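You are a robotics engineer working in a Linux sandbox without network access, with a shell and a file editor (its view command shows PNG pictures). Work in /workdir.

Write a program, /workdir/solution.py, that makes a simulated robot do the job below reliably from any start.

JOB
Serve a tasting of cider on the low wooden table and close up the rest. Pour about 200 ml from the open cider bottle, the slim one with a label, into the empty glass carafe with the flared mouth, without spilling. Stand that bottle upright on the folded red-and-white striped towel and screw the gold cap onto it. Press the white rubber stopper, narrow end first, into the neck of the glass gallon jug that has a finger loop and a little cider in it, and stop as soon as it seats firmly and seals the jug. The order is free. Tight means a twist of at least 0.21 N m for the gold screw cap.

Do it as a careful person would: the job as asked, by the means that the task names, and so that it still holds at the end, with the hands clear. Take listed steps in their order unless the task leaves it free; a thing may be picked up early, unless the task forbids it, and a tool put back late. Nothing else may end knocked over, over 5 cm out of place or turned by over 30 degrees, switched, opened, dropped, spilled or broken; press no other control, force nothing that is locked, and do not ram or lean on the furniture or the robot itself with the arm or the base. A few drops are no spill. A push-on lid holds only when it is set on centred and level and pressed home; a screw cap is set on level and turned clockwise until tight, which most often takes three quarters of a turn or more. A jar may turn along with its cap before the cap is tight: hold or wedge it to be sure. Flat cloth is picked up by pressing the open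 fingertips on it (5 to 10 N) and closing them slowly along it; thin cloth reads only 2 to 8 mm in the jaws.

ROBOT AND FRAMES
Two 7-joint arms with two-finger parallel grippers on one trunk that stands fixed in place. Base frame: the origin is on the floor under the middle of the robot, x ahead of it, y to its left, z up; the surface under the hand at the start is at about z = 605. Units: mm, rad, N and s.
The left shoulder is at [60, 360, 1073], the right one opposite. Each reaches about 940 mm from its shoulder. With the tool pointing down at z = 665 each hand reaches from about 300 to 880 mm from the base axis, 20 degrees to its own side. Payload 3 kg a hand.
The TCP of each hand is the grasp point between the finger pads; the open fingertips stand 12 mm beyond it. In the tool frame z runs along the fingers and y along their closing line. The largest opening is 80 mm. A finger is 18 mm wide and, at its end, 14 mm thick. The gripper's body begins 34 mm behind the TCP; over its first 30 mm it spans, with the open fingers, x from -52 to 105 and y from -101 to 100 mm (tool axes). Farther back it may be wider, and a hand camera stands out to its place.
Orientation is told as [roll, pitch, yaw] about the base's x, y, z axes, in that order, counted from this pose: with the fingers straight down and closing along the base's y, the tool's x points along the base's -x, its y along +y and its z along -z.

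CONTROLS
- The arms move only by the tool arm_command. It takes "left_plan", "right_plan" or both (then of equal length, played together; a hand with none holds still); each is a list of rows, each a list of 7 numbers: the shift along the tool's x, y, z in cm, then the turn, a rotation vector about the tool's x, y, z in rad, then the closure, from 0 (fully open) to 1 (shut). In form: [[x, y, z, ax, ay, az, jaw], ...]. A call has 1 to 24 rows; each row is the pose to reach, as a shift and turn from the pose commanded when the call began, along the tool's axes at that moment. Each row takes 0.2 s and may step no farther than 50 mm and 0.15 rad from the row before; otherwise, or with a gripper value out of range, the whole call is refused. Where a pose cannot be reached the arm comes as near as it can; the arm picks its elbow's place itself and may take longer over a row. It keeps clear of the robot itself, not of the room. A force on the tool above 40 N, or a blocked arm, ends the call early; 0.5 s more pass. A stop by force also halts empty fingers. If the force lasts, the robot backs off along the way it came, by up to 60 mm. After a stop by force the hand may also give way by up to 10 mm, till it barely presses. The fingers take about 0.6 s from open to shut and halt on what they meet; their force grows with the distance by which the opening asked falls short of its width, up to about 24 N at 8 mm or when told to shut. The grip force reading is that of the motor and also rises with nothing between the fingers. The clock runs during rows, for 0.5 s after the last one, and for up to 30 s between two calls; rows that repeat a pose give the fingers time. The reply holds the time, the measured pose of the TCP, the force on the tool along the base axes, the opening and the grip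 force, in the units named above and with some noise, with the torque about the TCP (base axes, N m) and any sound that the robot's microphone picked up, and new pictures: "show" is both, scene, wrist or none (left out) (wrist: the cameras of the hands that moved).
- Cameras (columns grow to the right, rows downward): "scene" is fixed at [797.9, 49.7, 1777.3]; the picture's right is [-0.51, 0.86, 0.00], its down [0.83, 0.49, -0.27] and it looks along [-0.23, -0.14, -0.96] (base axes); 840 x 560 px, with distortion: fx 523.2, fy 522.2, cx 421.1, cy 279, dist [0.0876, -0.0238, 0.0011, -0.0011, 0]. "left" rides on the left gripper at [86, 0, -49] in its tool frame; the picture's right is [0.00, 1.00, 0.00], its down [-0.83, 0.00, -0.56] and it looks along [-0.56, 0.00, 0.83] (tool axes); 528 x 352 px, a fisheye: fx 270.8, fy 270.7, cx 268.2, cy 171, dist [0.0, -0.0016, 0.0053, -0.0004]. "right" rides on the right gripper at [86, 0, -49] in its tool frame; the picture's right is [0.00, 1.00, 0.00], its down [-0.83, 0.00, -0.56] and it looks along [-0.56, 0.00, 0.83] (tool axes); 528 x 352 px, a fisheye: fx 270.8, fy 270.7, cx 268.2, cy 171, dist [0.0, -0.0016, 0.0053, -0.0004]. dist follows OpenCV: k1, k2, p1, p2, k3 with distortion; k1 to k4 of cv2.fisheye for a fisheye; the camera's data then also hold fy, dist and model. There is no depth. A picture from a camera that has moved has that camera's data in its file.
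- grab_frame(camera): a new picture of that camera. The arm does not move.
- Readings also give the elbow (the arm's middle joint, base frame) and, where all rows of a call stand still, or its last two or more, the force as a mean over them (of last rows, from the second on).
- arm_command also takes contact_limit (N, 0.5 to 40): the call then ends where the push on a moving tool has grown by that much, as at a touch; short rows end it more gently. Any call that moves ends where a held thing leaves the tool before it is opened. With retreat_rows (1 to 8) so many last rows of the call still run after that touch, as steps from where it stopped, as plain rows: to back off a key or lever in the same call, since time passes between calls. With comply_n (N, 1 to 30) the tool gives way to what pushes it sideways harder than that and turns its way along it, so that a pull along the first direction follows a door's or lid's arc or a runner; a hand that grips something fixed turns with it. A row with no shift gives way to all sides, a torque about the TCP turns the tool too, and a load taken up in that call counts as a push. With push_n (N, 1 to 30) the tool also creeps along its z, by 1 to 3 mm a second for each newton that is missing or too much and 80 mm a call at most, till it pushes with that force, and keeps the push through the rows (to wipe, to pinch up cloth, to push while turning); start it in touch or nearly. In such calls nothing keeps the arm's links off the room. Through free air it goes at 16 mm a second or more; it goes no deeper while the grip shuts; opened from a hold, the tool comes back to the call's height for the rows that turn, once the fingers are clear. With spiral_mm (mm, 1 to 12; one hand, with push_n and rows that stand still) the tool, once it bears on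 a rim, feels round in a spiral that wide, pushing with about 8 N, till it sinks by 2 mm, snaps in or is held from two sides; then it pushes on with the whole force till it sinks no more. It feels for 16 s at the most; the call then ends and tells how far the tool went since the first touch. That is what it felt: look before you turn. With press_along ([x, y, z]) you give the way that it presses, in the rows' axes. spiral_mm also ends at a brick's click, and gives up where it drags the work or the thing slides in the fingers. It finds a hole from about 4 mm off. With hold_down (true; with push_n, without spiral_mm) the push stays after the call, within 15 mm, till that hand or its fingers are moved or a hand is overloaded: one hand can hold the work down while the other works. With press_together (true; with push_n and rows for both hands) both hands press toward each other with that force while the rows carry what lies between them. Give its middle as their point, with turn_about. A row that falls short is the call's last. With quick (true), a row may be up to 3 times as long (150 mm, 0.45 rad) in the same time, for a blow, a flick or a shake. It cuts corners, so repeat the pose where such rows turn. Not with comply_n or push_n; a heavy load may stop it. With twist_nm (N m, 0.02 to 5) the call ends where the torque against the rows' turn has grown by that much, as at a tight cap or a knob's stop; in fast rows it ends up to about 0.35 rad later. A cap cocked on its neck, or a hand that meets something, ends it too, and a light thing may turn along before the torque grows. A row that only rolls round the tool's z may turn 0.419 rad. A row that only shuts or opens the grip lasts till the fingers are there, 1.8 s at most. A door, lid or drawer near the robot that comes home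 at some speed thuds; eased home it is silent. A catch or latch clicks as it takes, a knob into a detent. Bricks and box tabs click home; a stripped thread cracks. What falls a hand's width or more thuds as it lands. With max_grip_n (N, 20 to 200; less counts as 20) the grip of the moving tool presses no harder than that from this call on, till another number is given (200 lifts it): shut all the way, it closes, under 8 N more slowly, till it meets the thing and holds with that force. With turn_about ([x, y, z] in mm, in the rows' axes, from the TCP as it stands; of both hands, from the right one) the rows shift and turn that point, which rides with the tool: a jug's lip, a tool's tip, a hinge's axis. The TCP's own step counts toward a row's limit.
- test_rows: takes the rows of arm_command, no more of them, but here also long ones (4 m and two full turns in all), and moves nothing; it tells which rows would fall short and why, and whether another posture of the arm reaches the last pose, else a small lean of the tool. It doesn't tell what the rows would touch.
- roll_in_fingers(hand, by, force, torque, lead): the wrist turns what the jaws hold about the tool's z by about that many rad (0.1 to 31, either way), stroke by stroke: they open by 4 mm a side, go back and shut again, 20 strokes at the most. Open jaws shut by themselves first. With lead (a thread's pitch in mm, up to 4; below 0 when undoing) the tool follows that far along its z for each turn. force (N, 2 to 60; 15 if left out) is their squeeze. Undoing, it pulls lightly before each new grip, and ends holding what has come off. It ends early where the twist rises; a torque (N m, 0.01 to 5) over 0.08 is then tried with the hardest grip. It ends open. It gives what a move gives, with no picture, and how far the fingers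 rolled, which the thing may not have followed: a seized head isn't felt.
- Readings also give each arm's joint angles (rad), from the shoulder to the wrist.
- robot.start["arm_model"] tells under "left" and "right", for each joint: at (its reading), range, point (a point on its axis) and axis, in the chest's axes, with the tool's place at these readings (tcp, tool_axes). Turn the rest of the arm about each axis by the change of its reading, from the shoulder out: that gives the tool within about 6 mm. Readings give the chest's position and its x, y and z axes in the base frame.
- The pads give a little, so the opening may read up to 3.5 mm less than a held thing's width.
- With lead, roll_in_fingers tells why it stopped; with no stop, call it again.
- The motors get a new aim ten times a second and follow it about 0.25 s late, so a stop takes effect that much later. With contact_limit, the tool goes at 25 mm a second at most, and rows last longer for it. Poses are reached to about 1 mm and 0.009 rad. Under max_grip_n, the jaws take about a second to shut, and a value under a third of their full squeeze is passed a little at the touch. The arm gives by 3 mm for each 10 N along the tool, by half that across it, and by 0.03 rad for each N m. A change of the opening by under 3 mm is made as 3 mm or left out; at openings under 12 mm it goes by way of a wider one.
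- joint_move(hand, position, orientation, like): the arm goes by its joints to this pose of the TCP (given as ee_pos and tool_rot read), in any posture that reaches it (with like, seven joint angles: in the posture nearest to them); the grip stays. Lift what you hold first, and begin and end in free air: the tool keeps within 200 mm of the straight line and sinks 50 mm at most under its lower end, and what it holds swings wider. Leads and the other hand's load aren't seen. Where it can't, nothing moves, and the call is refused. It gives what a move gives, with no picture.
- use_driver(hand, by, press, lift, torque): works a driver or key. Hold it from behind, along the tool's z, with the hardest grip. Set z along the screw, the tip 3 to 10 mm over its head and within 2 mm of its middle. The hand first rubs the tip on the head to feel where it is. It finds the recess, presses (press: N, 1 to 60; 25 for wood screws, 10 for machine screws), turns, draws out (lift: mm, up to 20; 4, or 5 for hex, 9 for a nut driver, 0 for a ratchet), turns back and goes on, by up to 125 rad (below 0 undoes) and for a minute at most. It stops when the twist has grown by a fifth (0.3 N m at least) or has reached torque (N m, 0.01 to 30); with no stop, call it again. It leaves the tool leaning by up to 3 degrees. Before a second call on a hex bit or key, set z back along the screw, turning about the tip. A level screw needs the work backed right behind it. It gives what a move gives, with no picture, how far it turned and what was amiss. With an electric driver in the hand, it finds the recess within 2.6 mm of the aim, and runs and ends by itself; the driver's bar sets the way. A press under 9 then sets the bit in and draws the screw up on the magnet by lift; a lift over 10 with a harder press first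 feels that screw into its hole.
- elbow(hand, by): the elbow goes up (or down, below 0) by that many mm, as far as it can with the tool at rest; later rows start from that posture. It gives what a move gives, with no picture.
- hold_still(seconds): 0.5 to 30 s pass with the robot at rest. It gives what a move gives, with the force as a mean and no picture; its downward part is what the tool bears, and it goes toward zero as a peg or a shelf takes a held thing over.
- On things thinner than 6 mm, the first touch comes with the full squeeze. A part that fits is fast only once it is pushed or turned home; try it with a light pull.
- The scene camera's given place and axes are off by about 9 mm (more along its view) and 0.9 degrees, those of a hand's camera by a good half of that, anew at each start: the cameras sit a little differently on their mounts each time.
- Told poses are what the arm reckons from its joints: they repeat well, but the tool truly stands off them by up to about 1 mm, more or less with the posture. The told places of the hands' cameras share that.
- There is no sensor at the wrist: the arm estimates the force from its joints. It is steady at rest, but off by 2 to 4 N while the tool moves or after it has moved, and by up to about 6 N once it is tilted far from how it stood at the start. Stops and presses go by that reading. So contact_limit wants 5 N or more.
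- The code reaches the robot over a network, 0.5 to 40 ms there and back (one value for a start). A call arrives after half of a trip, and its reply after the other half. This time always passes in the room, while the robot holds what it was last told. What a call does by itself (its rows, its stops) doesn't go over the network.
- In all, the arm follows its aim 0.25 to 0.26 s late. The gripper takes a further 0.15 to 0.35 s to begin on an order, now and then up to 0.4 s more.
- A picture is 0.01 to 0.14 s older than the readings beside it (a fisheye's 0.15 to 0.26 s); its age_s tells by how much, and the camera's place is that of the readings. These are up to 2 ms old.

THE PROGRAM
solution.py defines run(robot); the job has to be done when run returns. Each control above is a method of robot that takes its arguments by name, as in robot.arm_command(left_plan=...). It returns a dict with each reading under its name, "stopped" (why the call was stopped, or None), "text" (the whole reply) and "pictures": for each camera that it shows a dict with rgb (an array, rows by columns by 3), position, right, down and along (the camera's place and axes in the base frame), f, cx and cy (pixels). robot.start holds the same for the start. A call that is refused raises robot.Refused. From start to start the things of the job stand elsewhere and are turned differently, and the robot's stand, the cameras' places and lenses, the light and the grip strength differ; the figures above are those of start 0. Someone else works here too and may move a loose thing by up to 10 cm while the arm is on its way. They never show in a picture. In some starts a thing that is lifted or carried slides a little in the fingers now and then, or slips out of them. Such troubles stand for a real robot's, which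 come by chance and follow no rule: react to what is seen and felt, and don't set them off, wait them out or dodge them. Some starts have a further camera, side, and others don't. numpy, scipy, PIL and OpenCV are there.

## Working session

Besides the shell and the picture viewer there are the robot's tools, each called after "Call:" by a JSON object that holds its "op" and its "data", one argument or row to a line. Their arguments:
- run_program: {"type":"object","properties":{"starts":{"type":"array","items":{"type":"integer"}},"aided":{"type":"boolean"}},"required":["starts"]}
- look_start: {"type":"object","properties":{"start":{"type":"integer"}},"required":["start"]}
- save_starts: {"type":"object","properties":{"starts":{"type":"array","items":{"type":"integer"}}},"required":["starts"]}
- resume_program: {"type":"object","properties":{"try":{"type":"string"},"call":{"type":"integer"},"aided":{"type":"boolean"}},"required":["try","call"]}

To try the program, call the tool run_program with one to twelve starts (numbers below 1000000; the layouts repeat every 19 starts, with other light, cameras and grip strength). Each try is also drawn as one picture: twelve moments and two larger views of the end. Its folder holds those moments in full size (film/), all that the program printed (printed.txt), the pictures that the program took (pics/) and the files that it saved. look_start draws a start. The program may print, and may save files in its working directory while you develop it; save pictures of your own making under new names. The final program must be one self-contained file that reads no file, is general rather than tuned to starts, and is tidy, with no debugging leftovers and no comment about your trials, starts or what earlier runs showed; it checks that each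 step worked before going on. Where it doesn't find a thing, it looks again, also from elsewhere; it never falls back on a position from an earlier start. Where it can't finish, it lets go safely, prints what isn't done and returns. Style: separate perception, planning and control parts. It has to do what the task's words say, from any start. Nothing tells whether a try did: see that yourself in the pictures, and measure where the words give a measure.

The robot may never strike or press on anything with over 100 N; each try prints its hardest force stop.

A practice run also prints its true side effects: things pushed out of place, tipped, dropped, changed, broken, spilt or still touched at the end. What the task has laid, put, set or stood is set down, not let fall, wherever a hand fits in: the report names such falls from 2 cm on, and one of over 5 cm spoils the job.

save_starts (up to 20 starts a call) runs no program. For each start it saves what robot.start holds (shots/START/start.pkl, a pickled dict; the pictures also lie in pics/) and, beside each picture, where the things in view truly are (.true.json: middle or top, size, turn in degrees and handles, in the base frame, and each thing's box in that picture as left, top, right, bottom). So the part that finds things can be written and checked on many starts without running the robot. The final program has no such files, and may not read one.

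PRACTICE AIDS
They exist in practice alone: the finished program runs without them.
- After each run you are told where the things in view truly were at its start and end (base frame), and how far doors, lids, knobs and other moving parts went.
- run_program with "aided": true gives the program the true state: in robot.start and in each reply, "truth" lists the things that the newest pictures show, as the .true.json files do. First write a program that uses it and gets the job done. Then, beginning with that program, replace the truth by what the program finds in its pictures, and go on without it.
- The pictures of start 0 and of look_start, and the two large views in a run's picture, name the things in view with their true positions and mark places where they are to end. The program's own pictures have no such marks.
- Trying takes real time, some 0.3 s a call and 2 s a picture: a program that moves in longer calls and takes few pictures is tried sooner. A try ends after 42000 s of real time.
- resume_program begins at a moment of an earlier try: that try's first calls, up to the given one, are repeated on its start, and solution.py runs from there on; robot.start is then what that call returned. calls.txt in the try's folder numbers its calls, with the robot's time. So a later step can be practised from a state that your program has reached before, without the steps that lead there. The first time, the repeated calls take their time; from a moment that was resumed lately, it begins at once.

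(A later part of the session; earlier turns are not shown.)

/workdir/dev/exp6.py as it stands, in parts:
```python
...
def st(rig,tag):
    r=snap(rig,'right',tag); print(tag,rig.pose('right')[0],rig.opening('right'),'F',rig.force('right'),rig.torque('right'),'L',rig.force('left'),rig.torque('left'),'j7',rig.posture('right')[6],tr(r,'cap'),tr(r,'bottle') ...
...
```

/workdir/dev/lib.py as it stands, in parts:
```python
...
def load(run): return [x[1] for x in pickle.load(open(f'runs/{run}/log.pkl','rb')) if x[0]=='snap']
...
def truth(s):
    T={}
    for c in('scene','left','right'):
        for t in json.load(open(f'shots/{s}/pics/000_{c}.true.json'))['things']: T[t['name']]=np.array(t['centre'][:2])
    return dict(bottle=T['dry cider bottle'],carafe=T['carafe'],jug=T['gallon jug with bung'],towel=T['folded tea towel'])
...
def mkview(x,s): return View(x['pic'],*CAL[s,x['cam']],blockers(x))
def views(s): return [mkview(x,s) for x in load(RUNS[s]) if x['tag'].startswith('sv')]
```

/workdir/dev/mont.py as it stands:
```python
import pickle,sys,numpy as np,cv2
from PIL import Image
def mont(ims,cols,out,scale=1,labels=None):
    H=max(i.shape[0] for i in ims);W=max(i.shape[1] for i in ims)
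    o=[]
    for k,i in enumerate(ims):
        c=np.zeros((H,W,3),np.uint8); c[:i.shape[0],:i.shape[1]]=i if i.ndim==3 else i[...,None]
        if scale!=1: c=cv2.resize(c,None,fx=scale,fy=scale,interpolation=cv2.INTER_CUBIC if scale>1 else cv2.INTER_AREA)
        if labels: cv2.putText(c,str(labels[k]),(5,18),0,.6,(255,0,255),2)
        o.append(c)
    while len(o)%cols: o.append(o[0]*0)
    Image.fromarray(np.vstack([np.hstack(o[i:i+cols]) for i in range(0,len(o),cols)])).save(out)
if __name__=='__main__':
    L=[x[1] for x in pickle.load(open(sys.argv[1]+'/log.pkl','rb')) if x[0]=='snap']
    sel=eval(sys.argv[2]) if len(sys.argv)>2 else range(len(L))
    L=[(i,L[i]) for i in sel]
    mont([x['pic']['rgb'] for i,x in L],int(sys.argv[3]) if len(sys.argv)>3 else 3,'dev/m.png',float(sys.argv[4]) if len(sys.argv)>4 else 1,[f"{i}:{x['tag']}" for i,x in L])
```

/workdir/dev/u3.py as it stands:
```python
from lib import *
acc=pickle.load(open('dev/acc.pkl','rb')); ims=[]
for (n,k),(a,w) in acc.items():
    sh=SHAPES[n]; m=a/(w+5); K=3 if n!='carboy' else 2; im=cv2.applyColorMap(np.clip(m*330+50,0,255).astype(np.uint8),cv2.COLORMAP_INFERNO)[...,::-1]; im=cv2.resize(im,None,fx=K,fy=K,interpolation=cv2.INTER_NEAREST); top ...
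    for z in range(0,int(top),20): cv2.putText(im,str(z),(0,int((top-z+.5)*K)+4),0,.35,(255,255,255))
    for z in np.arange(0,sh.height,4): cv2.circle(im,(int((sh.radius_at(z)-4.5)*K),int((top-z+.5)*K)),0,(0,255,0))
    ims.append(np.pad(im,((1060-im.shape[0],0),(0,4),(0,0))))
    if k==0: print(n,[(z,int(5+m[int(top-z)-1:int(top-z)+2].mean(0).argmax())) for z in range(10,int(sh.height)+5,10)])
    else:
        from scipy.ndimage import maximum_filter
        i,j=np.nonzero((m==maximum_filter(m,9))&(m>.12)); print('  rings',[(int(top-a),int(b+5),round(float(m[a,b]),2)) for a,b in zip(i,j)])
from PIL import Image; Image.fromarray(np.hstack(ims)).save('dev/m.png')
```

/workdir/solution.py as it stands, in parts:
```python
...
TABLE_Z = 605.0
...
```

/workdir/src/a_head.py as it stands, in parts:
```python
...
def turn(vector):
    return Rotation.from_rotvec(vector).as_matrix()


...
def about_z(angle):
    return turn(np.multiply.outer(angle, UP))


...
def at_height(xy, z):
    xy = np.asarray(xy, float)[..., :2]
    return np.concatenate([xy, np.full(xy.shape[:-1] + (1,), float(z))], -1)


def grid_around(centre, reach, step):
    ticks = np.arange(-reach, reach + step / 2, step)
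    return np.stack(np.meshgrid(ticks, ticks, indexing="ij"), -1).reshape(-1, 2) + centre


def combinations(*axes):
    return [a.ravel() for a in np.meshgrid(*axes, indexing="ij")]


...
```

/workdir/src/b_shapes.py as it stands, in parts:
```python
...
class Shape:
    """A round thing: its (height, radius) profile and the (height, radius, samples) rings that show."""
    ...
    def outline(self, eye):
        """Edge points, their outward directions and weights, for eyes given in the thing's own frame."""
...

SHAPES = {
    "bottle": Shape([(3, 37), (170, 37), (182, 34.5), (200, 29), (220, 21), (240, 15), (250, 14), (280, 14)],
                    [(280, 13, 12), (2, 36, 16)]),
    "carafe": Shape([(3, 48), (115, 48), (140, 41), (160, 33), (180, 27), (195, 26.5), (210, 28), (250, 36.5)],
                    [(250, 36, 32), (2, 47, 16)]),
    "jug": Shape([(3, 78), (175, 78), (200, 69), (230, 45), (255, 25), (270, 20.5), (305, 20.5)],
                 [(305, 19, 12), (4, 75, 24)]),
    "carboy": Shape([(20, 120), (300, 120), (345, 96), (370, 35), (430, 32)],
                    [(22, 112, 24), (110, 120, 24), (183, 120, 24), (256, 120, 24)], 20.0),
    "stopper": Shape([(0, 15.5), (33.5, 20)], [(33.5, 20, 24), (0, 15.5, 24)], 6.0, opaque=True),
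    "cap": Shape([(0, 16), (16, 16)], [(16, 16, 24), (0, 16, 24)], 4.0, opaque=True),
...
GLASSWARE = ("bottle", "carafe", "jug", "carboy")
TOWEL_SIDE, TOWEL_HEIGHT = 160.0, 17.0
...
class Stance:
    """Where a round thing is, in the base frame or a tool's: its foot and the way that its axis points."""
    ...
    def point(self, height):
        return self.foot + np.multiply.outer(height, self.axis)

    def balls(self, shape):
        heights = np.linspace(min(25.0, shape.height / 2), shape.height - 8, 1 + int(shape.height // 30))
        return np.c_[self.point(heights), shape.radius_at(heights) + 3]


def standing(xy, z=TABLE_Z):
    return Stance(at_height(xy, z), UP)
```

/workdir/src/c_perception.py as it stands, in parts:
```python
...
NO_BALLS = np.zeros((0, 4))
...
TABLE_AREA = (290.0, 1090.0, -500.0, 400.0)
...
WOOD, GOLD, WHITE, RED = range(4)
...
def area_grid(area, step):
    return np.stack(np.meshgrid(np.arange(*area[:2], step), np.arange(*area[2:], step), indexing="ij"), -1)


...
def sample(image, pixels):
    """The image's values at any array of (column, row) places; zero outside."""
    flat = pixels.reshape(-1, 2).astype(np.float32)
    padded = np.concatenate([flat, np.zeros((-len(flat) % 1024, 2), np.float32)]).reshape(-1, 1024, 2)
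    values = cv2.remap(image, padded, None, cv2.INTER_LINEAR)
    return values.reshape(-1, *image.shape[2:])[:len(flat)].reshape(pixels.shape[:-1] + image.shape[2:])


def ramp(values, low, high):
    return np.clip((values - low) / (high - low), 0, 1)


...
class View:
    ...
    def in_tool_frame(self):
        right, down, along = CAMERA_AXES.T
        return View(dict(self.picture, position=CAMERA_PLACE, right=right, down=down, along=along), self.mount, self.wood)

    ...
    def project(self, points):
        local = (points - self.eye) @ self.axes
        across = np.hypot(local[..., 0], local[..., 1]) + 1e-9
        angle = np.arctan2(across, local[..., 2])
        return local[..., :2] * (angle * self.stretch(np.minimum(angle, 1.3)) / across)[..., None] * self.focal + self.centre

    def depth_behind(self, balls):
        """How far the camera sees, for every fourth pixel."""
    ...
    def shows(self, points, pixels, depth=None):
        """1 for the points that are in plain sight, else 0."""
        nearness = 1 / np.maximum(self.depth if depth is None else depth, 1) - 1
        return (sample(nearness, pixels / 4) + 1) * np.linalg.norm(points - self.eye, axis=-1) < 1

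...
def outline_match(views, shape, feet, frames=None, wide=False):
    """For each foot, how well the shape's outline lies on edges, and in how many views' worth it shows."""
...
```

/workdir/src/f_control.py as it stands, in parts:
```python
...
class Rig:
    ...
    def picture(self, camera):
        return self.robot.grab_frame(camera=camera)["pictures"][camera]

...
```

View /workdir/dev/m.png

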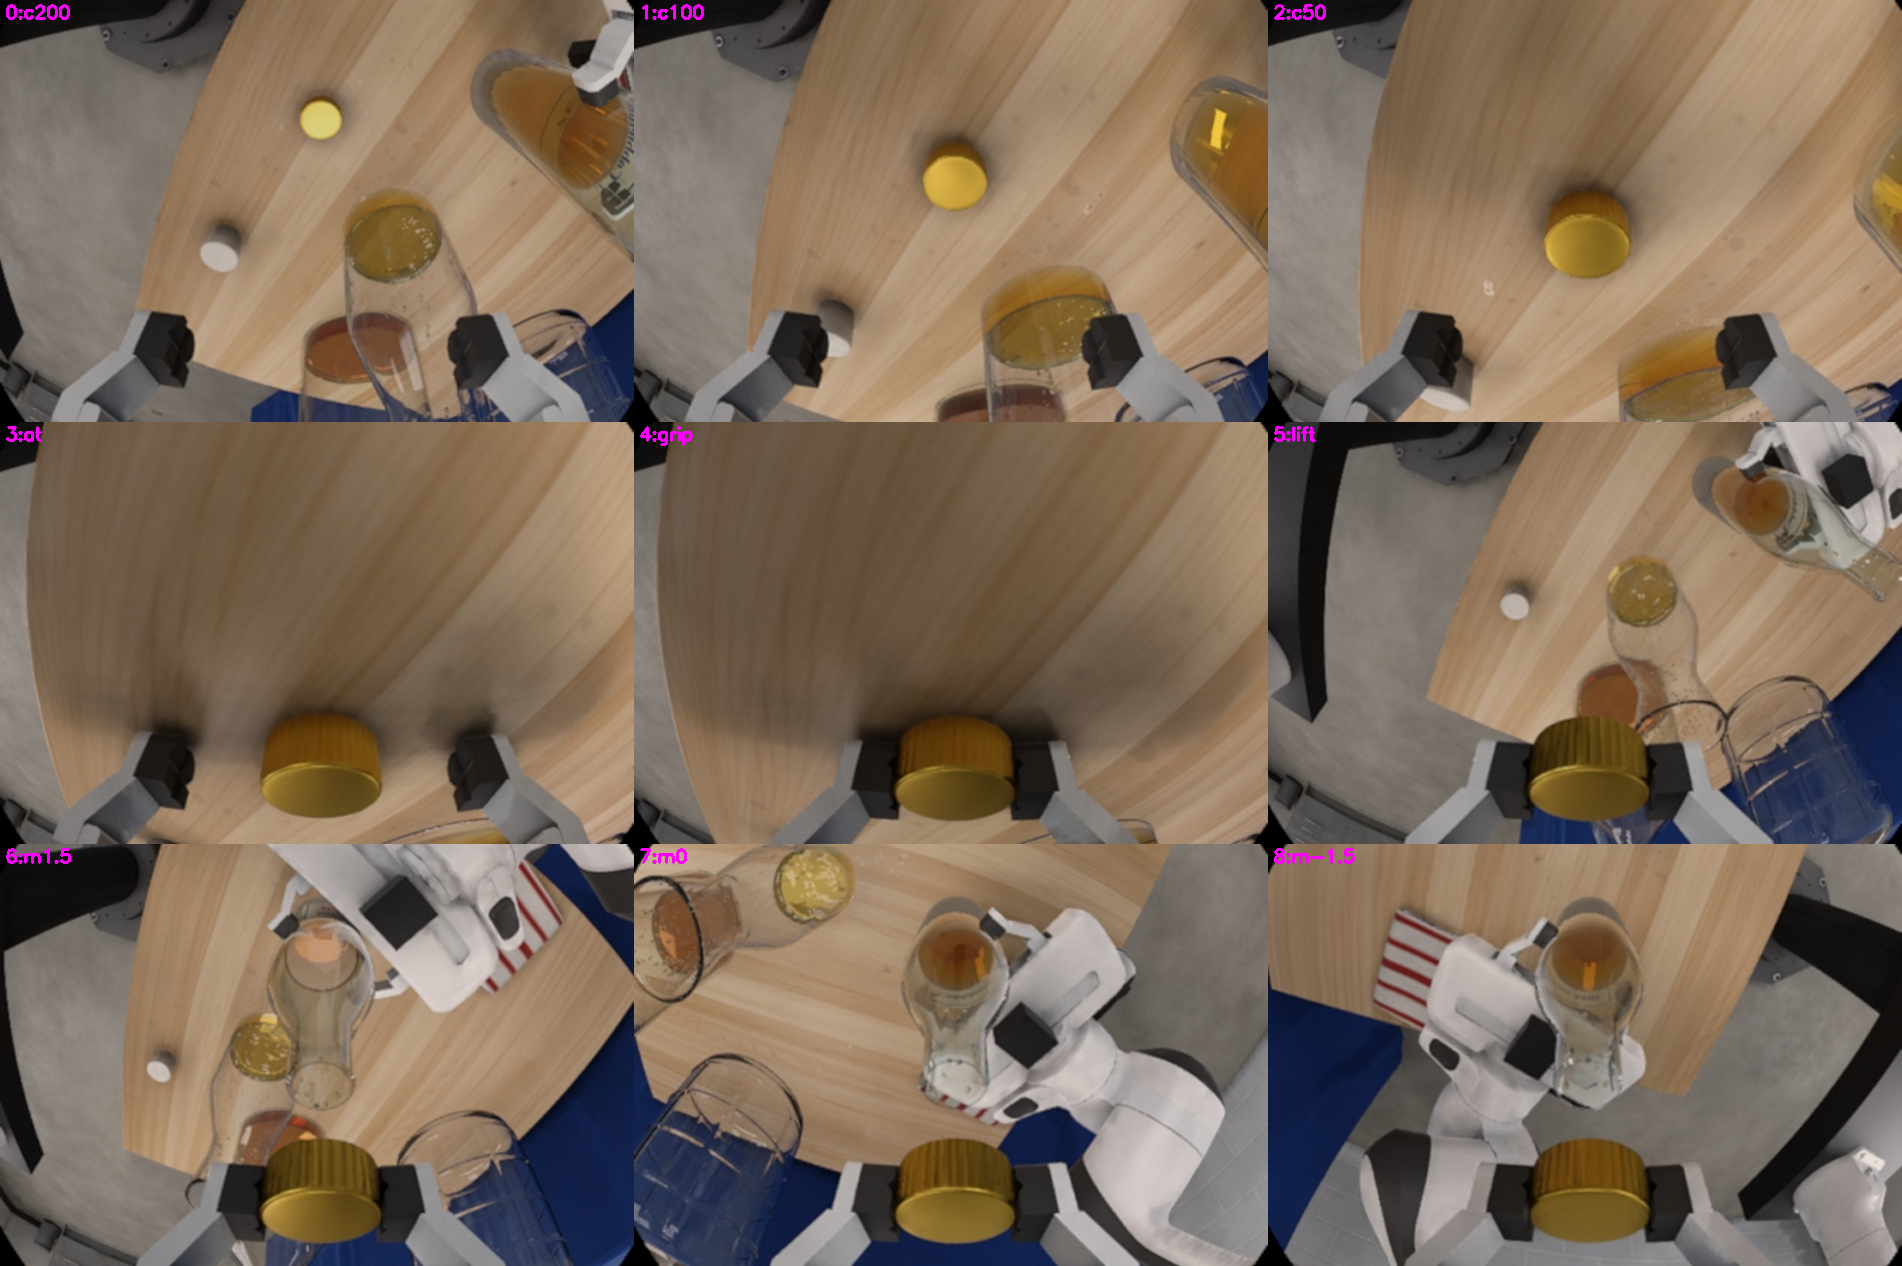

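```bash
cd /workdir && sed -i 's/1060-im/1070-im/' dev/u3.py && python3 dev/u3.py | tail -4
```

```text
jug [(10, 74), (20, 74), (30, 74), (40, 75), (50, 75), (60, 75), (70, 76), (80, 77), (90, 77), (100, 77), (110, 78), (120, 78), (130, 77), (140, 78), (150, 78), (160, 78), (170, 77), (180, 77), (190, 76), (200, 70), (210, 51), (220, 58), (230, 50), (240, 40), (250, 29), (260, 19), (270, 18), (280, 21), (290, 21), (300, 22)]
  rings [(303, 22, 0.26), (272, 16, 0.15), (192, 76, 0.42), (90, 79, 0.23), (78, 26, 0.13), (32, 76, 0.68), (24, 79, 0.68)]
carboy [(10, 118), (20, 120), (30, 121), (40, 121), (50, 121), (60, 120), (70, 120), (80, 120), (90, 111), (100, 110), (110, 111), (120, 112), (130, 118), (140, 118), (150, 119), (160, 110), (170, 112), (180, 111), (190, 112), (200, 117), (210, 116), (220, 117), (230, 119), (240, 110), (250, 111), (260, 112), (270, 114), (280, 116), (290, 116), (300, 114), (310, 114), (320, 110), (330, 105), (340, 97), (350, 71), (360, 54), (370, 34), (380, 27), (390, 26), (400, 28), (410, 13), (420, 30), (430, 94)]
  rings [(440, 74, 0.34), (440, 106, 0.45), (440, 125, 0.4), (438, 63, 0.38), (436, 97, 0.46), (433, 37, 0.29), (433, 75, 0.42), (432, 131, 0.31), (429, 12, 0.46), (429, 122, 0.32), (426, 44, 0.32), (426, 49, 0.29), (426, 112, 0.31), (424, 105, 0.33), (423, 31, 0.42), (423, 93, 0.38), (420, 14, 0.39), (420, 75, 0.38), (420, 88, 0.36), (418, 67, 0.35), (415, 97, 0.29), (412, 58, 0.29), (408, 26, 0.25), (402, 139, 0.14), (392, 25, 0.16), (391, 124, 0.14), (389, 102, 0.16), (384, 74, 0.14), (381, 16, 0.21), (377, 5, 0.29), (371, 20, 0.34), (367, 35, 0.15), (364, 8, 0.29), (360, 17, 0.26), (357, 32, 0.23), (345, 23, 0.22), (342, 37, 0.18), (341, 91, 0.22), (339, 126, 0.13), (338, 5, 0.27), (329, 70, 0.16), (326, 108, 0.33), (324, 80, 0.18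), (317, 38, 0.16), (316, 93, 0.21), (315, 65, 0.16), (314, 29, 0.15), (310, 116, 0.3), (309, 55, 0.15), (307, 72, 0.15), (303, 48, 0.17), (302, 5, 0.12), (296, 51, 0.15), (288, 90, 0.15), (280, 78, 0.14), (261, 114, 0.47), (222, 75, 0.27), (215, 118, 0.13), (182, 115, 0.34), (153, 91, 0.2), (148, 85, 0.19), (107, 117, 0.33), (100, 14, 0.12), (95, 27, 0.12), (68, 93, 0.17), (57, 81, 0.19), (22, 120, 0.63)]
```

View /workdir/dev/m.png

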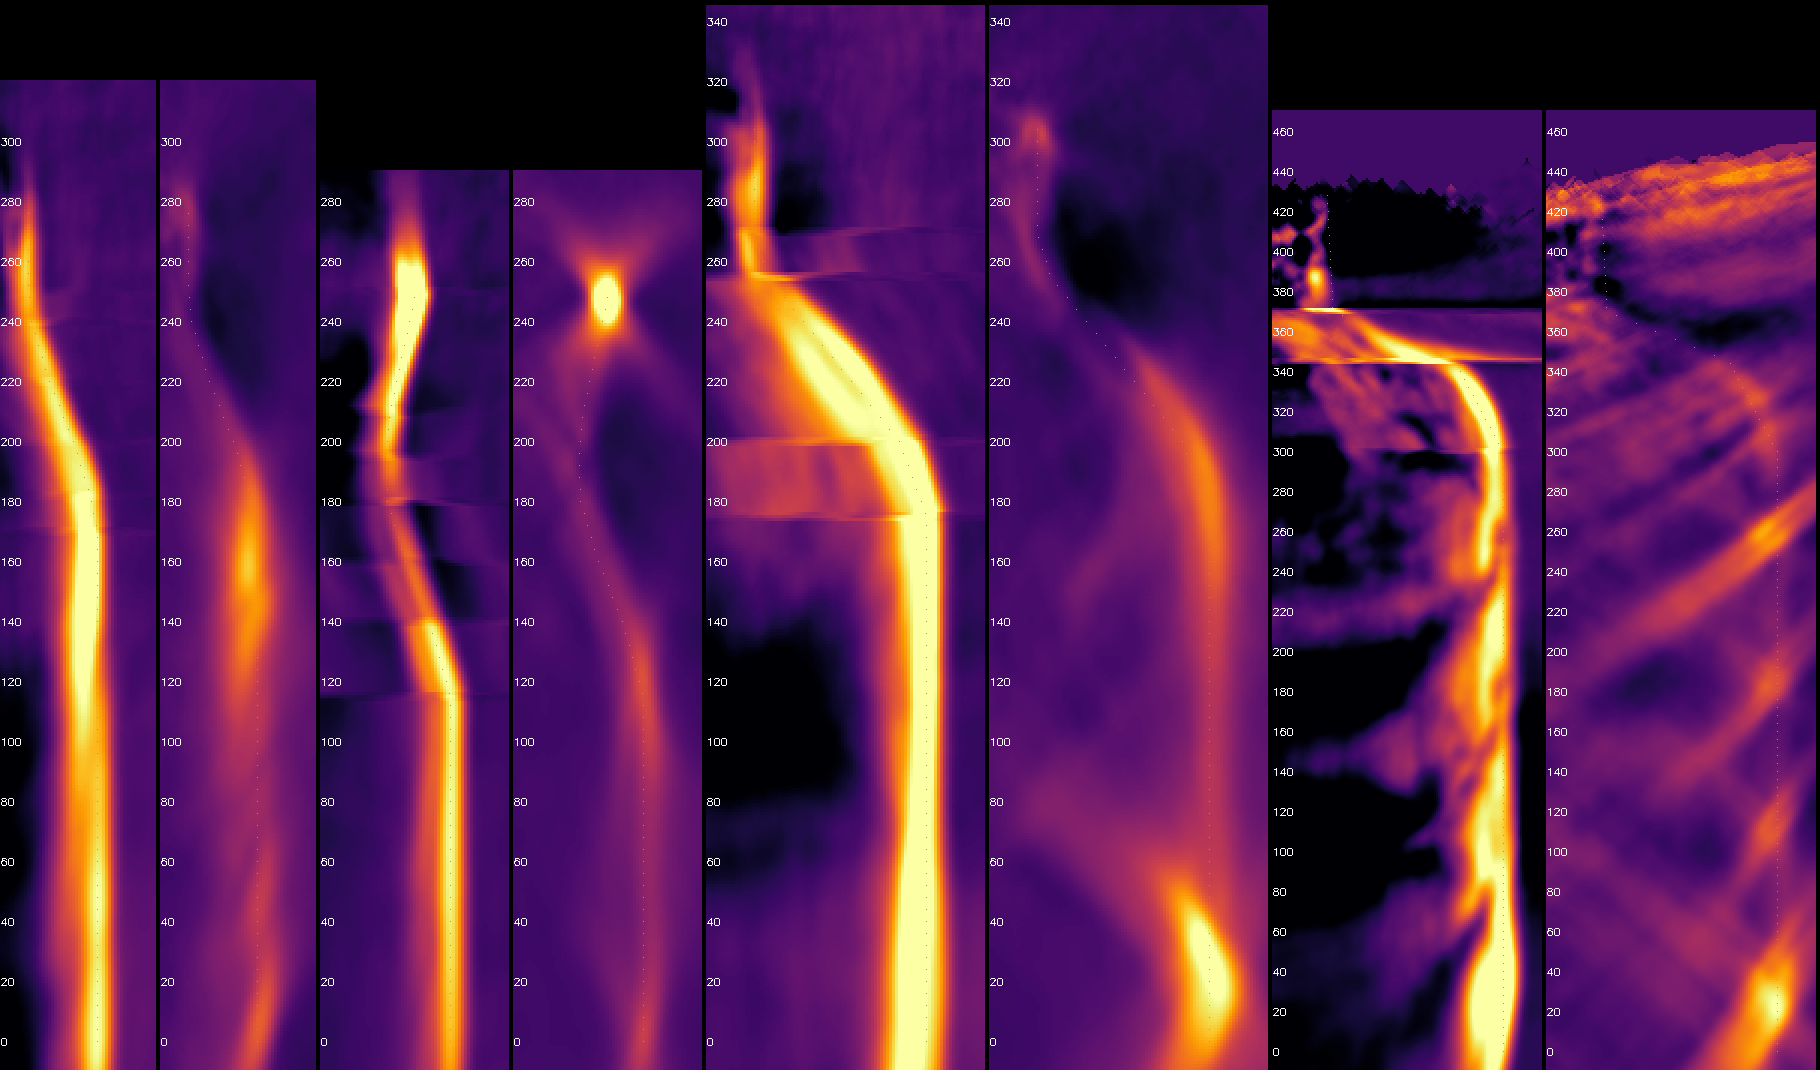

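```bash
cd /workdir && python3 - <<'E'
p='src/b_shapes.py'; s=open(p).read()
a=s.index('SHAPES = {'); b=s.index('    "stopper": Shape')
s=s[:a]+'''SHAPES = {
    "bottle": Shape([(3, 37), (170, 36), (182, 34), (200, 28.5), (220, 21), (240, 15), (250, 13.5), (280, 13.5)],
                    [(278, 13.5, 12), (5, 37, 16)]),
    "carafe": Shape([(3, 48), (115, 48), (140, 41), (160, 34), (180, 28.5), (197, 27), (210, 28), (250, 36)],
                    [(248, 34, 32), (3, 48, 16)]),
    "jug": Shape([(3, 75), (100, 77), (178, 77), (190, 75), (200, 69), (220, 55), (240, 37), (255, 22), (262, 19),
                  (305, 21)], [(303, 21, 12), (28, 77, 24)]),
    "carboy": Shape([(20, 120), (300, 115), (320, 110), (340, 97), (372, 28), (430, 28)],
                    [(22, 120, 24), (107, 117, 24), (182, 115, 24), (261, 114, 24)], 20.0),
'''+s[b:]
open(p,'w').write(s)
E
cat >> src/c_perception.py <<'E'
@dataclass
class Sighting:
    """The best place found for a thing, how well it fits there and in how many views' worth it shows."""
    xy: np.ndarray
    score: float
    shown: float


def refined(views, shape, xy, reach, z=TABLE_Z):
    """The upright shape's best place within reach of xy."""
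    for span, step in ((reach, max(reach / 7, 0.75)), (1.5, 0.25)):
        places = grid_around(xy, span, step)
        scores, shown = outline_match(views, shape, at_height(places, z))
        best = scores.argmax()
        xy = places[best]
    return Sighting(xy, scores[best], shown[best])


def apart_from(places, things, margin):
    """Which of the places lie clear of the footprints of the things."""
    clear = np.ones(len(places), bool)
    for name, xy in things.items():
        radius = TOWEL_SIDE / 2 if name == "towel" else SHAPES[name].radius
        clear &= np.linalg.norm(places - xy, axis=1) > radius + margin
    return clear


def glass_balls(things):
    return np.vstack([NO_BALLS] + [standing(things[name]).balls(SHAPES[name]) for name in GLASSWARE if name in things])


def find_glass(views, name, area, things):
    shape = SHAPES[name]
    places = area_grid(area, 7.0).reshape(-1, 2)
    places = places[apart_from(places, {other: xy for other, xy in things.items() if other in GLASSWARE}, shape.radius - 15)]
    scores = np.concatenate([outline_match(views, shape, at_height(part, TABLE_Z), wide=True)[0]
                             for part in np.array_split(places, 1 + len(places) // 2000)])
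    return refined(views, shape, places[scores.argmax()], 7.0)


def colour_map(views, area, step, z, things):
    """The views' summed colours on a level plane, and how many views show each cell."""
    cells, colours, shown = at_height(area_grid(area, step), z), 0.0, 0.0
    for view in views:
        pixels = view.project(cells)
        visible = view.shows(cells, pixels)
        through_glass = ~view.shows(cells, pixels, view.depth_behind(glass_balls(things)))
        weight = (visible * np.where(through_glass, 0.1, 1.0)).astype(np.float32)
        colours, shown = colours + sample(view.colours, pixels) * weight[..., None], shown + weight
    return cells[..., :2], colours, shown


def filtered(image, kernel):
    return cv2.filter2D(image, -1, (kernel / kernel.sum()).astype(np.float32), borderType=cv2.BORDER_CONSTANT)


def find_small(views, name, area, things):
    """The cap or the stopper, in any stance: a spot of its colour with wood around it."""
    step = 2.5
    cells, colours, shown = colour_map(views, area, step, TABLE_Z + SHAPES[name].height / 2, things)
    radius = np.linalg.norm(area_grid((-50, 51, -50, 51), step), axis=-1)
    spot, ring = radius < 15, (radius > 34) & (radius < 48)
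    own, shown_inside, shown_around = colours[..., GOLD if name == "cap" else WHITE], filtered(shown, spot), filtered(shown, ring)
    scores = filtered(own, spot) / (shown_inside + 0.15) - 1.5 * filtered(own, ring) / (shown_around + 0.15)
    scores = (scores * ramp(filtered(colours[..., WOOD], ring) / (shown_around + 0.15), 0.1, 0.4)).ravel()
    places = cells.reshape(-1, 2)
    best = np.argmax(scores * apart_from(places, things, 10))
    return Sighting(places[best], scores[best], shown_inside.ravel()[best])


def find_towel(views, area, things):
    """A square of cloth with red stripes in it and wood around it."""
    step, border = 4.0, 130.0
    wider = np.add(area, [-border, border, -border, border])
    cells, colours, shown = colour_map(views, wider, step, TABLE_Z + TOWEL_HEIGHT, things)
    cloth = (2.5 * colours[..., RED] + 0.3 * colours[..., WHITE] - colours[..., WOOD]) / (shown + 0.15)
    stripes, offsets = colours[..., RED] / (shown + 0.15), area_grid((-132, 133, -132, 133), step)
    sightings = []
    for angle in np.radians(np.arange(0, 90, 6)):
        out = np.abs(offsets @ about_z(angle)[:2, :2]).max(-1) - TOWEL_SIDE / 2
        inside, around = ramp(out, 2, -2), ramp(out, 2, 6) * (out < 26)
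        scores = (filtered(cloth, inside) - 0.6 * filtered(cloth, around)) * ramp(filtered(stripes, inside), 0.01, 0.08)
        best = np.unravel_index(scores.argmax(), scores.shape)
        sightings.append(Sighting(cells[best], scores[best], filtered(shown, inside)[best]))
    return max(sightings, key=lambda sighting: sighting.score)


def find(views, name, area, things):
    """Search an area of the table for one thing, given the places of the others that are known."""
    others = {other: xy for other, xy in things.items() if other != name}
    if name == "towel":
        return find_towel(views, area, others)
    if name in GLASSWARE:
        return find_glass(views, name, area, others)
    return find_small(views, name, area, others)


def area_around(xy, reach):
    return xy[0] - reach, xy[0] + reach, xy[1] - reach, xy[1] + reach


E
cat > dev/u4.py <<'E'
from lib import *
out={}
for s in range(int(sys.argv[1]),19,2):
    V=views(s); T=truth(s); P={}; t=time.time(); line=f'{s:2d}'
    for n in('carboy','jug','carafe','bottle','towel','stopper','cap'):
        f=find(V,n,TABLE_AREA,P); P[n]=f.xy; line+=f'|{n[:4]} {np.round(f.xy-T.get(n,0),1 if n in T else 0).tolist()} {f.score:.2f} {f.shown:.0f}'
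        if n in('cap','stopper'): g=refined(V,SHAPES[n],f.xy,8); P[n]=g.xy; line+=f' {g.xy.round(1).tolist()} {g.score:.2f}'
    print(line,round(time.time()-t),flush=True); out[s]=P
pickle.dump(out,open(f'dev/P{sys.argv[1]}.pkl','wb'))
E
(OMP_NUM_THREADS=1 python3 dev/u4.py 0 > /tmp/a0 2>&1 & OMP_NUM_THREADS=1 python3 dev/u4.py 1 > /tmp/a1 2>&1; wait; cat /tmp/a0 /tmp/a1)
```

```text
 0|carb [969.0, -120.0] 0.39 7|jug [0.2, -0.8] 0.53 7|cara [0.2, -0.8] 0.49 10|bott [0.0, -1.0] 0.39 10|towe [-6.0, -8.0] 0.77 8|stop [430.0, -132.0] 0.89 10 [430.5, -130.2] 0.67|cap [450.0, 30.0] 0.90 10 [451.4, 28.4] 0.62 15
 2|carb [968.0, -68.0] 0.42 8|jug [0.2, 1.5] 0.59 9|cara [-1.0, 0.0] 0.50 10|bott [0.0, -0.8] 0.43 9|towe [-10.0, -2.0] 0.93 9|stop [430.0, -80.0] 0.97 9 [430.0, -78.9] 0.69|cap [450.0, 80.0] 0.91 9 [450.2, 79.5] 0.59 15
 4|carb [968.0, -119.0] 0.37 7|jug [0.8, 0.2] 0.55 9|cara [0.0, -0.2] 0.44 10|bott [0.8, -1.0] 0.36 9|towe [-6.0, -7.0] 0.77 9|stop [430.0, -132.0] 0.94 10 [430.5, -130.2] 0.66|cap [450.0, 30.0] 0.90 10 [450.9, 29.1] 0.62 14
 6|carb [968.0, -119.0] 0.38 7|jug [1.8, -0.2] 0.50 7|cara [0.5, -0.2] 0.49 10|bott [1.2, -0.8] 0.41 10|towe [-7.0, -2.0] 0.97 9|stop [430.0, -132.0] 0.96 10 [430.0, -130.9] 0.65|cap [450.0, 30.0] 0.92 9 [450.6, 28.0] 0.57 15
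 8|carb [1018.0, -120.0] 0.38 7|jug [-1.5, 0.8] 0.54 7|cara [-1.2, -0.5] 0.54 10|bott [-0.2, -1.0] 0.39 9|towe [-7.0, -6.0] 0.66 9|stop [480.0, -132.0] 0.95 10 [479.1, -130.5] 0.69|cap [500.0, 30.0] 0.92 9 [499.8, 28.4] 0.64 15
10|carb [968.0, -69.0] 0.45 8|jug [0.0, 0.2] 0.60 8|cara [0.2, -0.2] 0.55 10|bott [0.8, -1.5] 0.45 8|towe [-6.0, -6.0] 0.84 9|stop [430.0, -80.0] 0.86 10 [430.5, -78.9] 0.71|cap [450.0, 80.0] 0.87 9 [450.9, 79.4] 0.61 14
12|carb [969.0, -169.0] 0.39 6|jug [0.5, 0.2] 0.58 9|cara [-1.0, -0.8] 0.42 10|bott [0.0, -1.2] 0.40 10|towe [-5.0, -7.0] 0.91 8|stop [430.0, -180.0] 0.95 9 [429.8, -178.6] 0.66|cap [450.0, -18.0] 0.90 10 [450.9, -20.0] 0.63 15
14|carb [966.0, -168.0] 0.37 6|jug [0.8, 1.5] 0.59 8|cara [-1.2, 1.0] 0.55 10|bott [0.8, -0.8] 0.44 9|towe [-6.0, -2.0] 0.93 10|stop [430.0, -182.0] 0.85 9 [429.8, -179.6] 0.62|cap [450.0, -20.0] 0.84 10 [450.5, -20.6] 0.65 15
16|carb [970.0, -122.0] 0.41 7|jug [0.8, -3.2] 0.56 9|cara [0.2, -0.5] 0.55 10|bott [0.5, -0.5] 0.42 9|towe [-6.0, -9.0] 0.64 9|stop [428.0, -132.0] 0.94 10 [428.9, -130.0] 0.68|cap [450.0, 30.0] 0.90 10 [450.2, 29.1] 0.66 14
18|carb [920.0, -120.0] 0.40 7|jug [0.2, -0.8] 0.58 8|cara [0.2, -1.5] 0.54 10|bott [0.5, -2.5] 0.38 9|towe [-6.0, -8.0] 0.91 9|stop [378.0, -132.0] 0.91 10 [380.9, -131.0] 0.70|cap [400.0, 30.0] 0.97 10 [401.1, 28.0] 0.63 14
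 1|carb [968.0, -118.0] 0.39 7|jug [1.5, 1.0] 0.57 7|cara [-0.8, 0.8] 0.50 10|bott [0.5, 0.5] 0.44 10|towe [-5.0, -8.0] 0.80 10|stop [430.0, -132.0] 0.95 10 [430.9, -128.4] 0.69|cap [450.0, 32.0] 0.89 10 [451.1, 30.0] 0.63 15
 3|carb [968.0, -122.0] 0.41 7|jug [-0.2, -0.5] 0.54 8|cara [0.0, -1.2] 0.55 10|bott [1.2, -1.0] 0.38 9|towe [-8.0, -7.0] 0.73 9|stop [430.0, -132.0] 0.92 10 [430.9, -130.5] 0.68|cap [450.0, 30.0] 0.89 10 [451.6, 28.2] 0.62 15
 5|carb [918.0, -68.0] 0.42 8|jug [0.5, -0.5] 0.56 8|cara [-0.2, -1.0] 0.51 10|bott [0.8, -1.2] 0.45 7|towe [-7.0, -5.0] 0.82 8|stop [378.0, -82.0] 0.94 10 [380.9, -80.0] 0.68|cap [400.0, 80.0] 0.98 10 [400.9, 78.2] 0.64 14
 7|carb [918.0, -121.0] 0.42 7|jug [0.5, -0.5] 0.54 7|cara [1.0, -0.8] 0.52 10|bott [1.2, -1.0] 0.41 10|towe [-8.0, -5.0] 0.87 9|stop [378.0, -132.0] 0.91 10 [381.6, -130.2] 0.69|cap [400.0, 30.0] 0.94 10 [401.6, 28.6] 0.62 14
 9|carb [920.0, -168.0] 0.38 7|jug [1.0, 0.8] 0.54 7|cara [0.2, -0.2] 0.54 10|bott [0.5, 0.2] 0.42 9|towe [-6.0, -7.0] 0.66 9|stop [380.0, -182.0] 0.85 9 [381.6, -180.2] 0.61|cap [400.0, -20.0] 0.94 8 [401.8, -21.6] 0.51 15
11|carb [921.0, -119.0] 0.42 7|jug [1.5, 0.0] 0.57 8|cara [0.8, -0.2] 0.57 10|bott [0.8, -1.0] 0.44 9|towe [-3.0, -9.0] 0.98 10|stop [380.0, -132.0] 0.94 9 [381.4, -130.0] 0.65|cap [400.0, 30.0] 0.95 9 [401.4, 28.6] 0.57 14
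13|carb [917.0, -69.0] 0.40 8|jug [1.2, -1.2] 0.52 10|cara [0.5, -1.8] 0.46 10|bott [1.5, -2.2] 0.43 7|towe [-2.0, -9.0] 0.69 9|stop [380.0, -82.0] 0.93 10 [380.9, -80.2] 0.69|cap [400.0, 80.0] 0.92 10 [401.6, 78.0] 0.61 14
15|carb [969.0, -120.0] 0.41 7|jug [0.2, 0.2] 0.59 7|cara [-0.2, -0.2] 0.54 10|bott [-0.8, -2.0] 0.43 9|towe [-8.0, -2.0] 0.79 9|stop [430.0, -132.0] 0.93 10 [430.0, -130.0] 0.70|cap [450.0, 30.0] 0.91 10 [450.2, 28.6] 0.65 15
17|carb [919.0, -119.0] 0.39 7|jug [0.0, -0.8] 0.57 8|cara [-0.2, -0.8] 0.51 10|bott [-0.2, -1.2] 0.43 7|towe [-8.0, -10.0] 0.64 10|stop [378.0, -132.0] 0.90 10 [380.0, -130.5] 0.66|cap [400.0, 30.0] 0.91 10 [400.2, 28.6] 0.59 14
```

```bash
cd /workdir && cat > dev/u5.py <<'E'
from lib import *
PP={**pickle.load(open('dev/P0.pkl','rb')),**pickle.load(open('dev/P1.pkl','rb'))}
R={}
rng=np.random.default_rng(0)
for s in range(int(sys.argv[1]),19,2):
    V=views(s); P=PP[s]
    for v in V[::1]:
        for n in('jug','carafe','bottle','towel','stopper','cap'):
            f=find([v],n,area_around(P[n],120),P); e=np.linalg.norm(f.xy-P[n])
            while True:
                c=rng.uniform([380,-350],[850,280])
                if np.abs(c-P[n]).max()>(330 if n=='towel' else 200 if n=='jug' else 165): break
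            g=find([v],n,area_around(c,120),P)
            R.setdefault(n,[]).append((e,f.score,f.shown,g.score,g.shown))
pickle.dump(R,open(f'/tmp/R{sys.argv[1]}.pkl','wb'))
E
(OMP_NUM_THREADS=1 python3 dev/u5.py 0 & OMP_NUM_THREADS=1 python3 dev/u5.py 1; wait); python3 - <<'E'
import pickle,numpy as np
np.set_printoptions(precision=2,suppress=True,linewidth=200)
A,B=[pickle.load(open(f'/tmp/R{i}.pkl','rb')) for i in(0,1)]
for n in A:
    r=np.array(A[n]+B[n]); ok=r[:,0]<(20 if n=='towel' else 10); vis=r[:,2]>.75
    print(n,'ok',ok.mean().round(2),'err',np.percentile(r[ok,0],[50,90,100]),'score ok',np.percentile(r[ok&vis,1],[0,5,25,50]),'wrong',np.sort(r[~ok,1])[-5:],'absent',np.percentile(r[:,3],[50,90,98,100]))
    print('    worst wrong',r[~ok][np.argsort(-r[~ok,1])[:4],:3].tolist().__repr__()[:0],r[~ok][np.argsort(-r[~ok,1])[:4],:3].ravel())
E
```

```text
jug ok 0.91 err [2.75 6.01 9.86] score ok [0.46 0.51 0.56 0.59] wrong [0.55 0.56 0.59 0.61 0.61] absent [0.19 0.29 0.37 0.5 ]
    worst wrong  [12.67  0.61  0.76 12.04  0.61  0.48 21.07  0.59  0.65 10.31  0.56  0.38]
carafe ok 1.0 err [1.03 2.12 5.22] score ok [0.3  0.4  0.48 0.53] wrong [] absent [0.19 0.28 0.34 0.4 ]
    worst wrong  []
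bottle ok 0.88 err [1.77 4.98 8.68] score ok [0.28 0.35 0.39 0.44] wrong [0.41 0.42 0.45 0.45 0.47] absent [0.21 0.32 0.36 0.45]
    worst wrong  [ 16.52   0.47   0.77  51.73   0.45   1.   120.48   0.45   0.19  19.56   0.42   1.  ]
towel ok 0.99 err [ 6.32 11.66 18.11] score ok [0.   0.17 0.62 0.77] wrong [-0. -0.] absent [0. 0. 0. 0.]
    worst wrong  [353.55  -0.     0.06 353.55  -0.     0.26]
stopper ok 0.89 err [3.54 7.91 9.01] score ok [0.58 0.76 0.86 0.87] wrong [0.84 0.85 0.86 0.86 0.87] absent [0.04 0.46 0.62 0.79]
    worst wrong  [ 13.46   0.87   1.   137.93   0.86   1.    10.31   0.86   1.    10.31   0.85   1.  ]
cap ok 0.97 err [2.5  3.54 9.01] score ok [0.11 0.39 0.86 0.87] wrong [0.15 0.18 0.2  0.26 0.31] absent [0.   0.07 0.22 0.32]
    worst wrong  [45.07  0.31  0.1  25.12  0.26  0.1  23.72  0.2   0.1  20.    0.18  0.1 ]
```

```bash
cd /workdir && cat >> src/c_perception.py <<'E'
def leaning(angles):
    """Frames of a thing held from above, in the tool's frame, tipped about the closing line."""
    return turn(np.multiply.outer(np.pi + angles, [0.0, 1.0, 0.0]))


def find_in_fingers(view, name):
    """The stance of the held cap or stopper in the tool's frame, and how well it fits."""
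    shape, camera = SHAPES[name], view.in_tool_frame()
    best = np.zeros(4)
    for shift, sideways, lean, count in ((15.0, 0.0, 0.6, 15), (3.0, 1.0, 0.1, 7), (0.8, 0.5, 0.03, 7)):
        ticks = np.linspace(-1, 1, count)
        tries = best + np.stack(combinations(ticks * shift, np.unique([-sideways, 0, sideways]), ticks * shift, ticks * lean), 1)
        frames = leaning(tries[:, 3])
        feet = tries[:, :3] - frames[..., 2] * shape.height
        scores = outline_match([camera], shape, feet, frames, wide=shift > 5)[0]
        index = scores.argmax()
        best = tries[index]
    return Stance(feet[index], frames[index, :, 2]), scores[index]


E
cat > dev/u6.py <<'E'
from lib import *
def draw(v,sh,foot,fr=np.eye(3),K=3,im=None):
    P,N,W=sh.outline(((v.eye-foot)@fr)[None]); P=P[0]@fr.T+foot; px=v.project(P)
    if im is None: im=cv2.resize(v.picture['rgb'],None,fx=K,fy=K,interpolation=cv2.INTER_CUBIC)
    for p,w,s in zip(px,W[0],v.shows(P,px)):
        if w>0: cv2.circle(im,tuple(np.round((p+.5)*K-.5).astype(int)),1,(255,0,255) if s else (0,0,255),-1)
    return im
def fr_of(ax): 
    y=np.array([0,1.,0]); return np.c_[np.cross(y,ax),y,ax]
if __name__=='__main__':
    ims=[]
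    for run,n in(('007_start16','stopper'),('009_start16','stopper'),('015_start16','cap')):
        for x in load(run):
            if x['cam']!='right' or x['state']['right_grip_width']>50: continue
            v=mkview(x,16); t=time.time(); st,sc=find_in_fingers(v,n); print(run,x['tag'],x['state']['right_ee_pos'],st.foot,st.point(SHAPES[n].height),np.degrees(st.axis[0]).round(1),round(sc,2),round(time.time()-t,2))
            ims.append(draw(v.in_tool_frame(),SHAPES[n],st.foot,fr_of(st.axis))[560:,540:1060])
    mont(ims[:3]+ims[-3:],3,'dev/m.png')
    for run,n,tag,c in(('009_start16','jug','jv',[656,-215.]),('015_start16','bottle','m',[571,139.3])):
        V=[mkview(x,16) for x in load(run) if x['tag'].startswith(tag)]; sh=SHAPES[n]
        print(n,refined(V,sh,np.array(c),8),[refined([v],sh,np.array(c),8).xy for v in V])
E
python3 dev/u6.py
```

```text
007_start16 g1 [430.1, -129.9, 631.7] [-8.74 -1.   33.81] [-7.18 -1.    0.34] 2.7 0.4 0.12
007_start16 g2 [430.4, -130.3, 631.3] [-6.44 -1.5  32.37] [-6.91 -1.5  -1.12] -0.8 0.42 0.11
007_start16 lift [430.0, -131.1, 1000.1] [-12.95  -1.5   33.33] [-11.2   -1.5   -0.12] 3.0 0.33 0.11
007_start16 j1 [655.8, -215.4, 1000.1] [-5.71 -0.5  26.5 ] [-16.66  -0.5   -5.16] -18.7 0.36 0.1
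007_start16 j2 [655.1, -216.3, 950.4] [37.54 -0.5  16.05] [15.2  -0.5  -8.91] -38.2 0.4 0.11
007_start16 touch [654.7, -216.2, 936.1] [-2.91 -1.5  43.61] [-18.8   -1.5   14.12] -27.2 0.44 0.1
009_start16 jv [656.0, -215.5, 999.3] [34.51 -0.5  18.23] [14.06 -0.5  -8.3 ] -35.0 0.3 0.11
009_start16 jv [655.7, -215.1, 999.1] [-9.19 -1.5  45.1 ] [-12.2   -1.5   11.73] -5.1 0.3 0.11
009_start16 jv [656.3, -214.9, 1000.9] [-4.55  1.   28.88] [-16.12   1.    -2.55] -19.8 0.37 0.1
009_start16 tr [656.0, -214.7, 926.9] [-17.86   0.5   38.43] [-14.66   0.5    5.09] 5.5 0.35 0.11
009_start16 tr [656.0, -215.1, 925.2] [-10.11  -0.5   35.2 ] [-8.25 -0.5   1.75] 3.2 0.36 0.11
015_start16 grip [450.0, 29.9, 618.7] [-10.92  -1.    19.44] [-0.49 -1.    7.3 ] 37.3 0.44 0.1
015_start16 lift [450.0, 28.8, 959.9] [-18.89   0.    24.07] [-17.2    0.     8.16] 6.0 0.31 0.11
015_start16 m1.5 [570.3, 140.2, 939.9] [-10.92  -1.    19.44] [-0.49 -1.    7.3 ] 37.3 0.36 0.11
015_start16 m0 [570.0, 139.9, 940.0] [-10.07  -1.    20.1 ] [-2.82 -1.    5.84] 25.9 0.39 0.1
015_start16 m-1.5 [569.5, 139.6, 939.2] [-6.32 -1.5  31.28] [-14.51  -1.5   17.53] -29.3 0.53 0.1
jug Sighting(xy=array([ 654.86, -217.04]), score=np.float64(0.5212012104181004), shown=np.float64(3.0)) [array([ 650.79, -214.61]), array([ 657.14, -216.39]), array([ 654.86, -217.04])]
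bottle Sighting(xy=array([573.79, 135.87]), score=np.float64(0.3562247877325232), shown=np.float64(2.823965821035106)) [array([567.07, 138.16]), array([573.29, 135.87]), array([573.54, 139.66])]
```

View /workdir/dev/m.png

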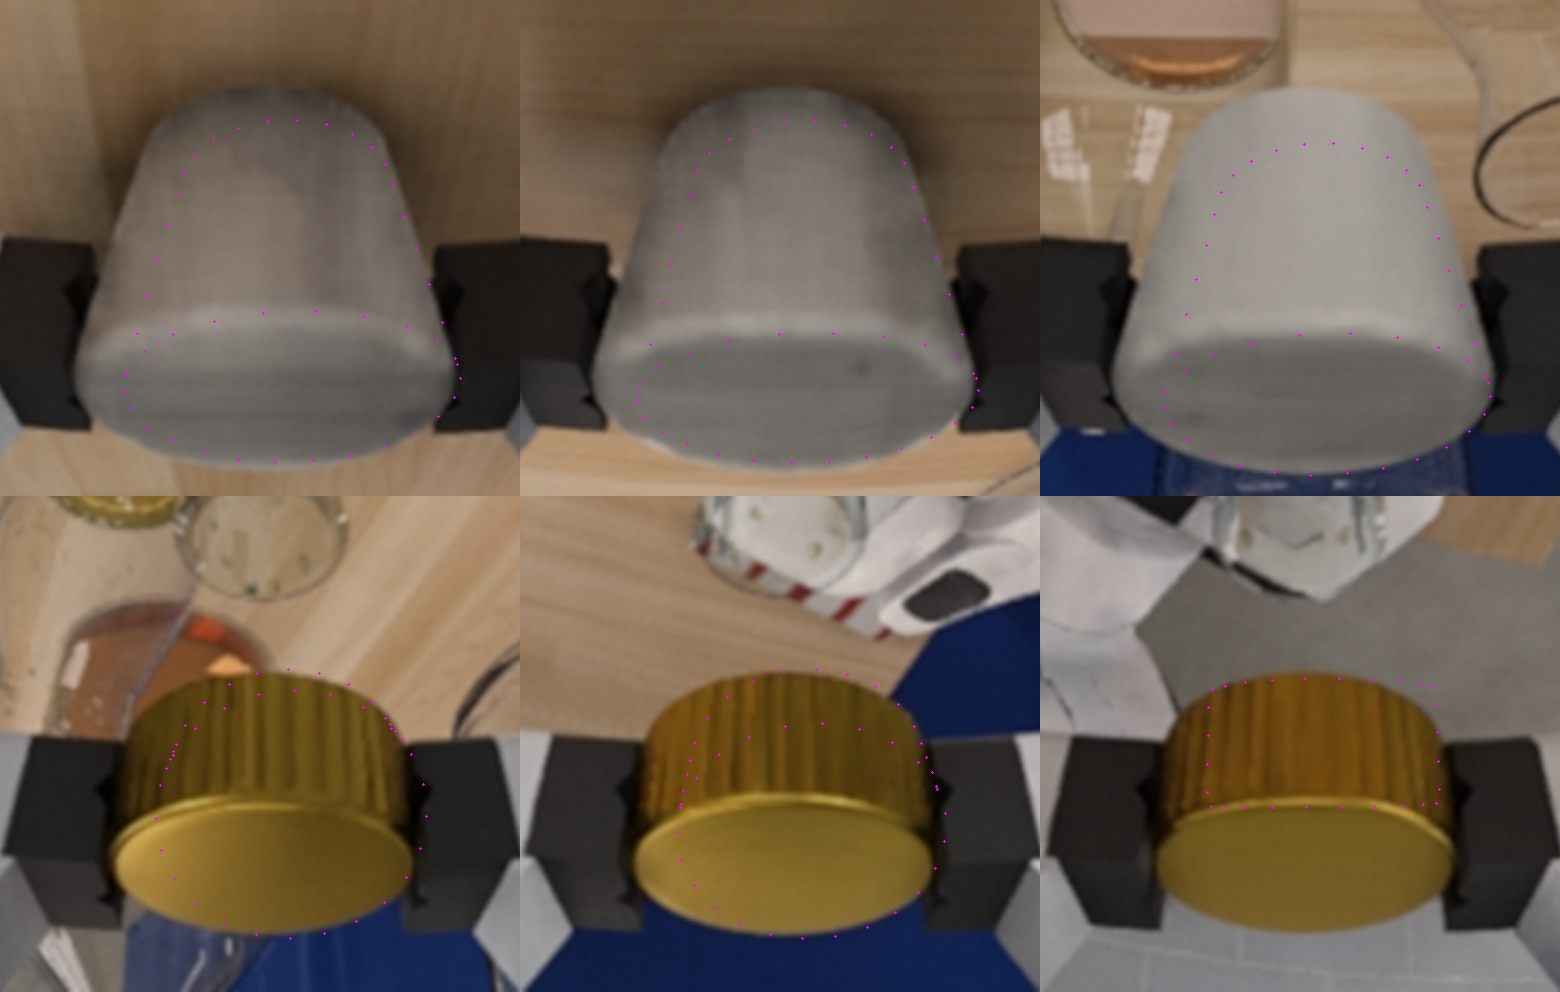

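```bash
cd /workdir && cat > dev/u7.py <<'E'
from u6 import *
ims=[]
x=[x for x in load('007_start16') if x['tag']=='lift'][0]; v=mkview(x,16).in_tool_frame(); ims.append(draw(v,SHAPES['stopper'],np.array([0,0,26.3]),leaning(0.))[560:,540:1060])
x=[x for x in load('015_start16') if x['tag']=='lift'][0]; v=mkview(x,16).in_tool_frame(); ims.append(draw(v,SHAPES['cap'],np.array([0,0,13.7]),leaning(0.))[560:,540:1060])
ims.append(ims[0]*0)
for run,n,tag,c in(('009_start16','jug','jv',[656,-215.]),('015_start16','bottle','m',[570.8,139.5])):
    for x in load(run):
        if x['tag'].startswith(tag):
            v=mkview(x,16); p=(v.project(at_height(c,605+SHAPES[n].height-15))*4).astype(int); im=draw(v,SHAPES[n],at_height(c,605),K=4); ims.append(im[p[1]-270:p[1]+226,p[0]-260:p[0]+260])
mont(ims,3,'dev/m.png')
E
python3 dev/u7.py
```

```text
(no output)
```

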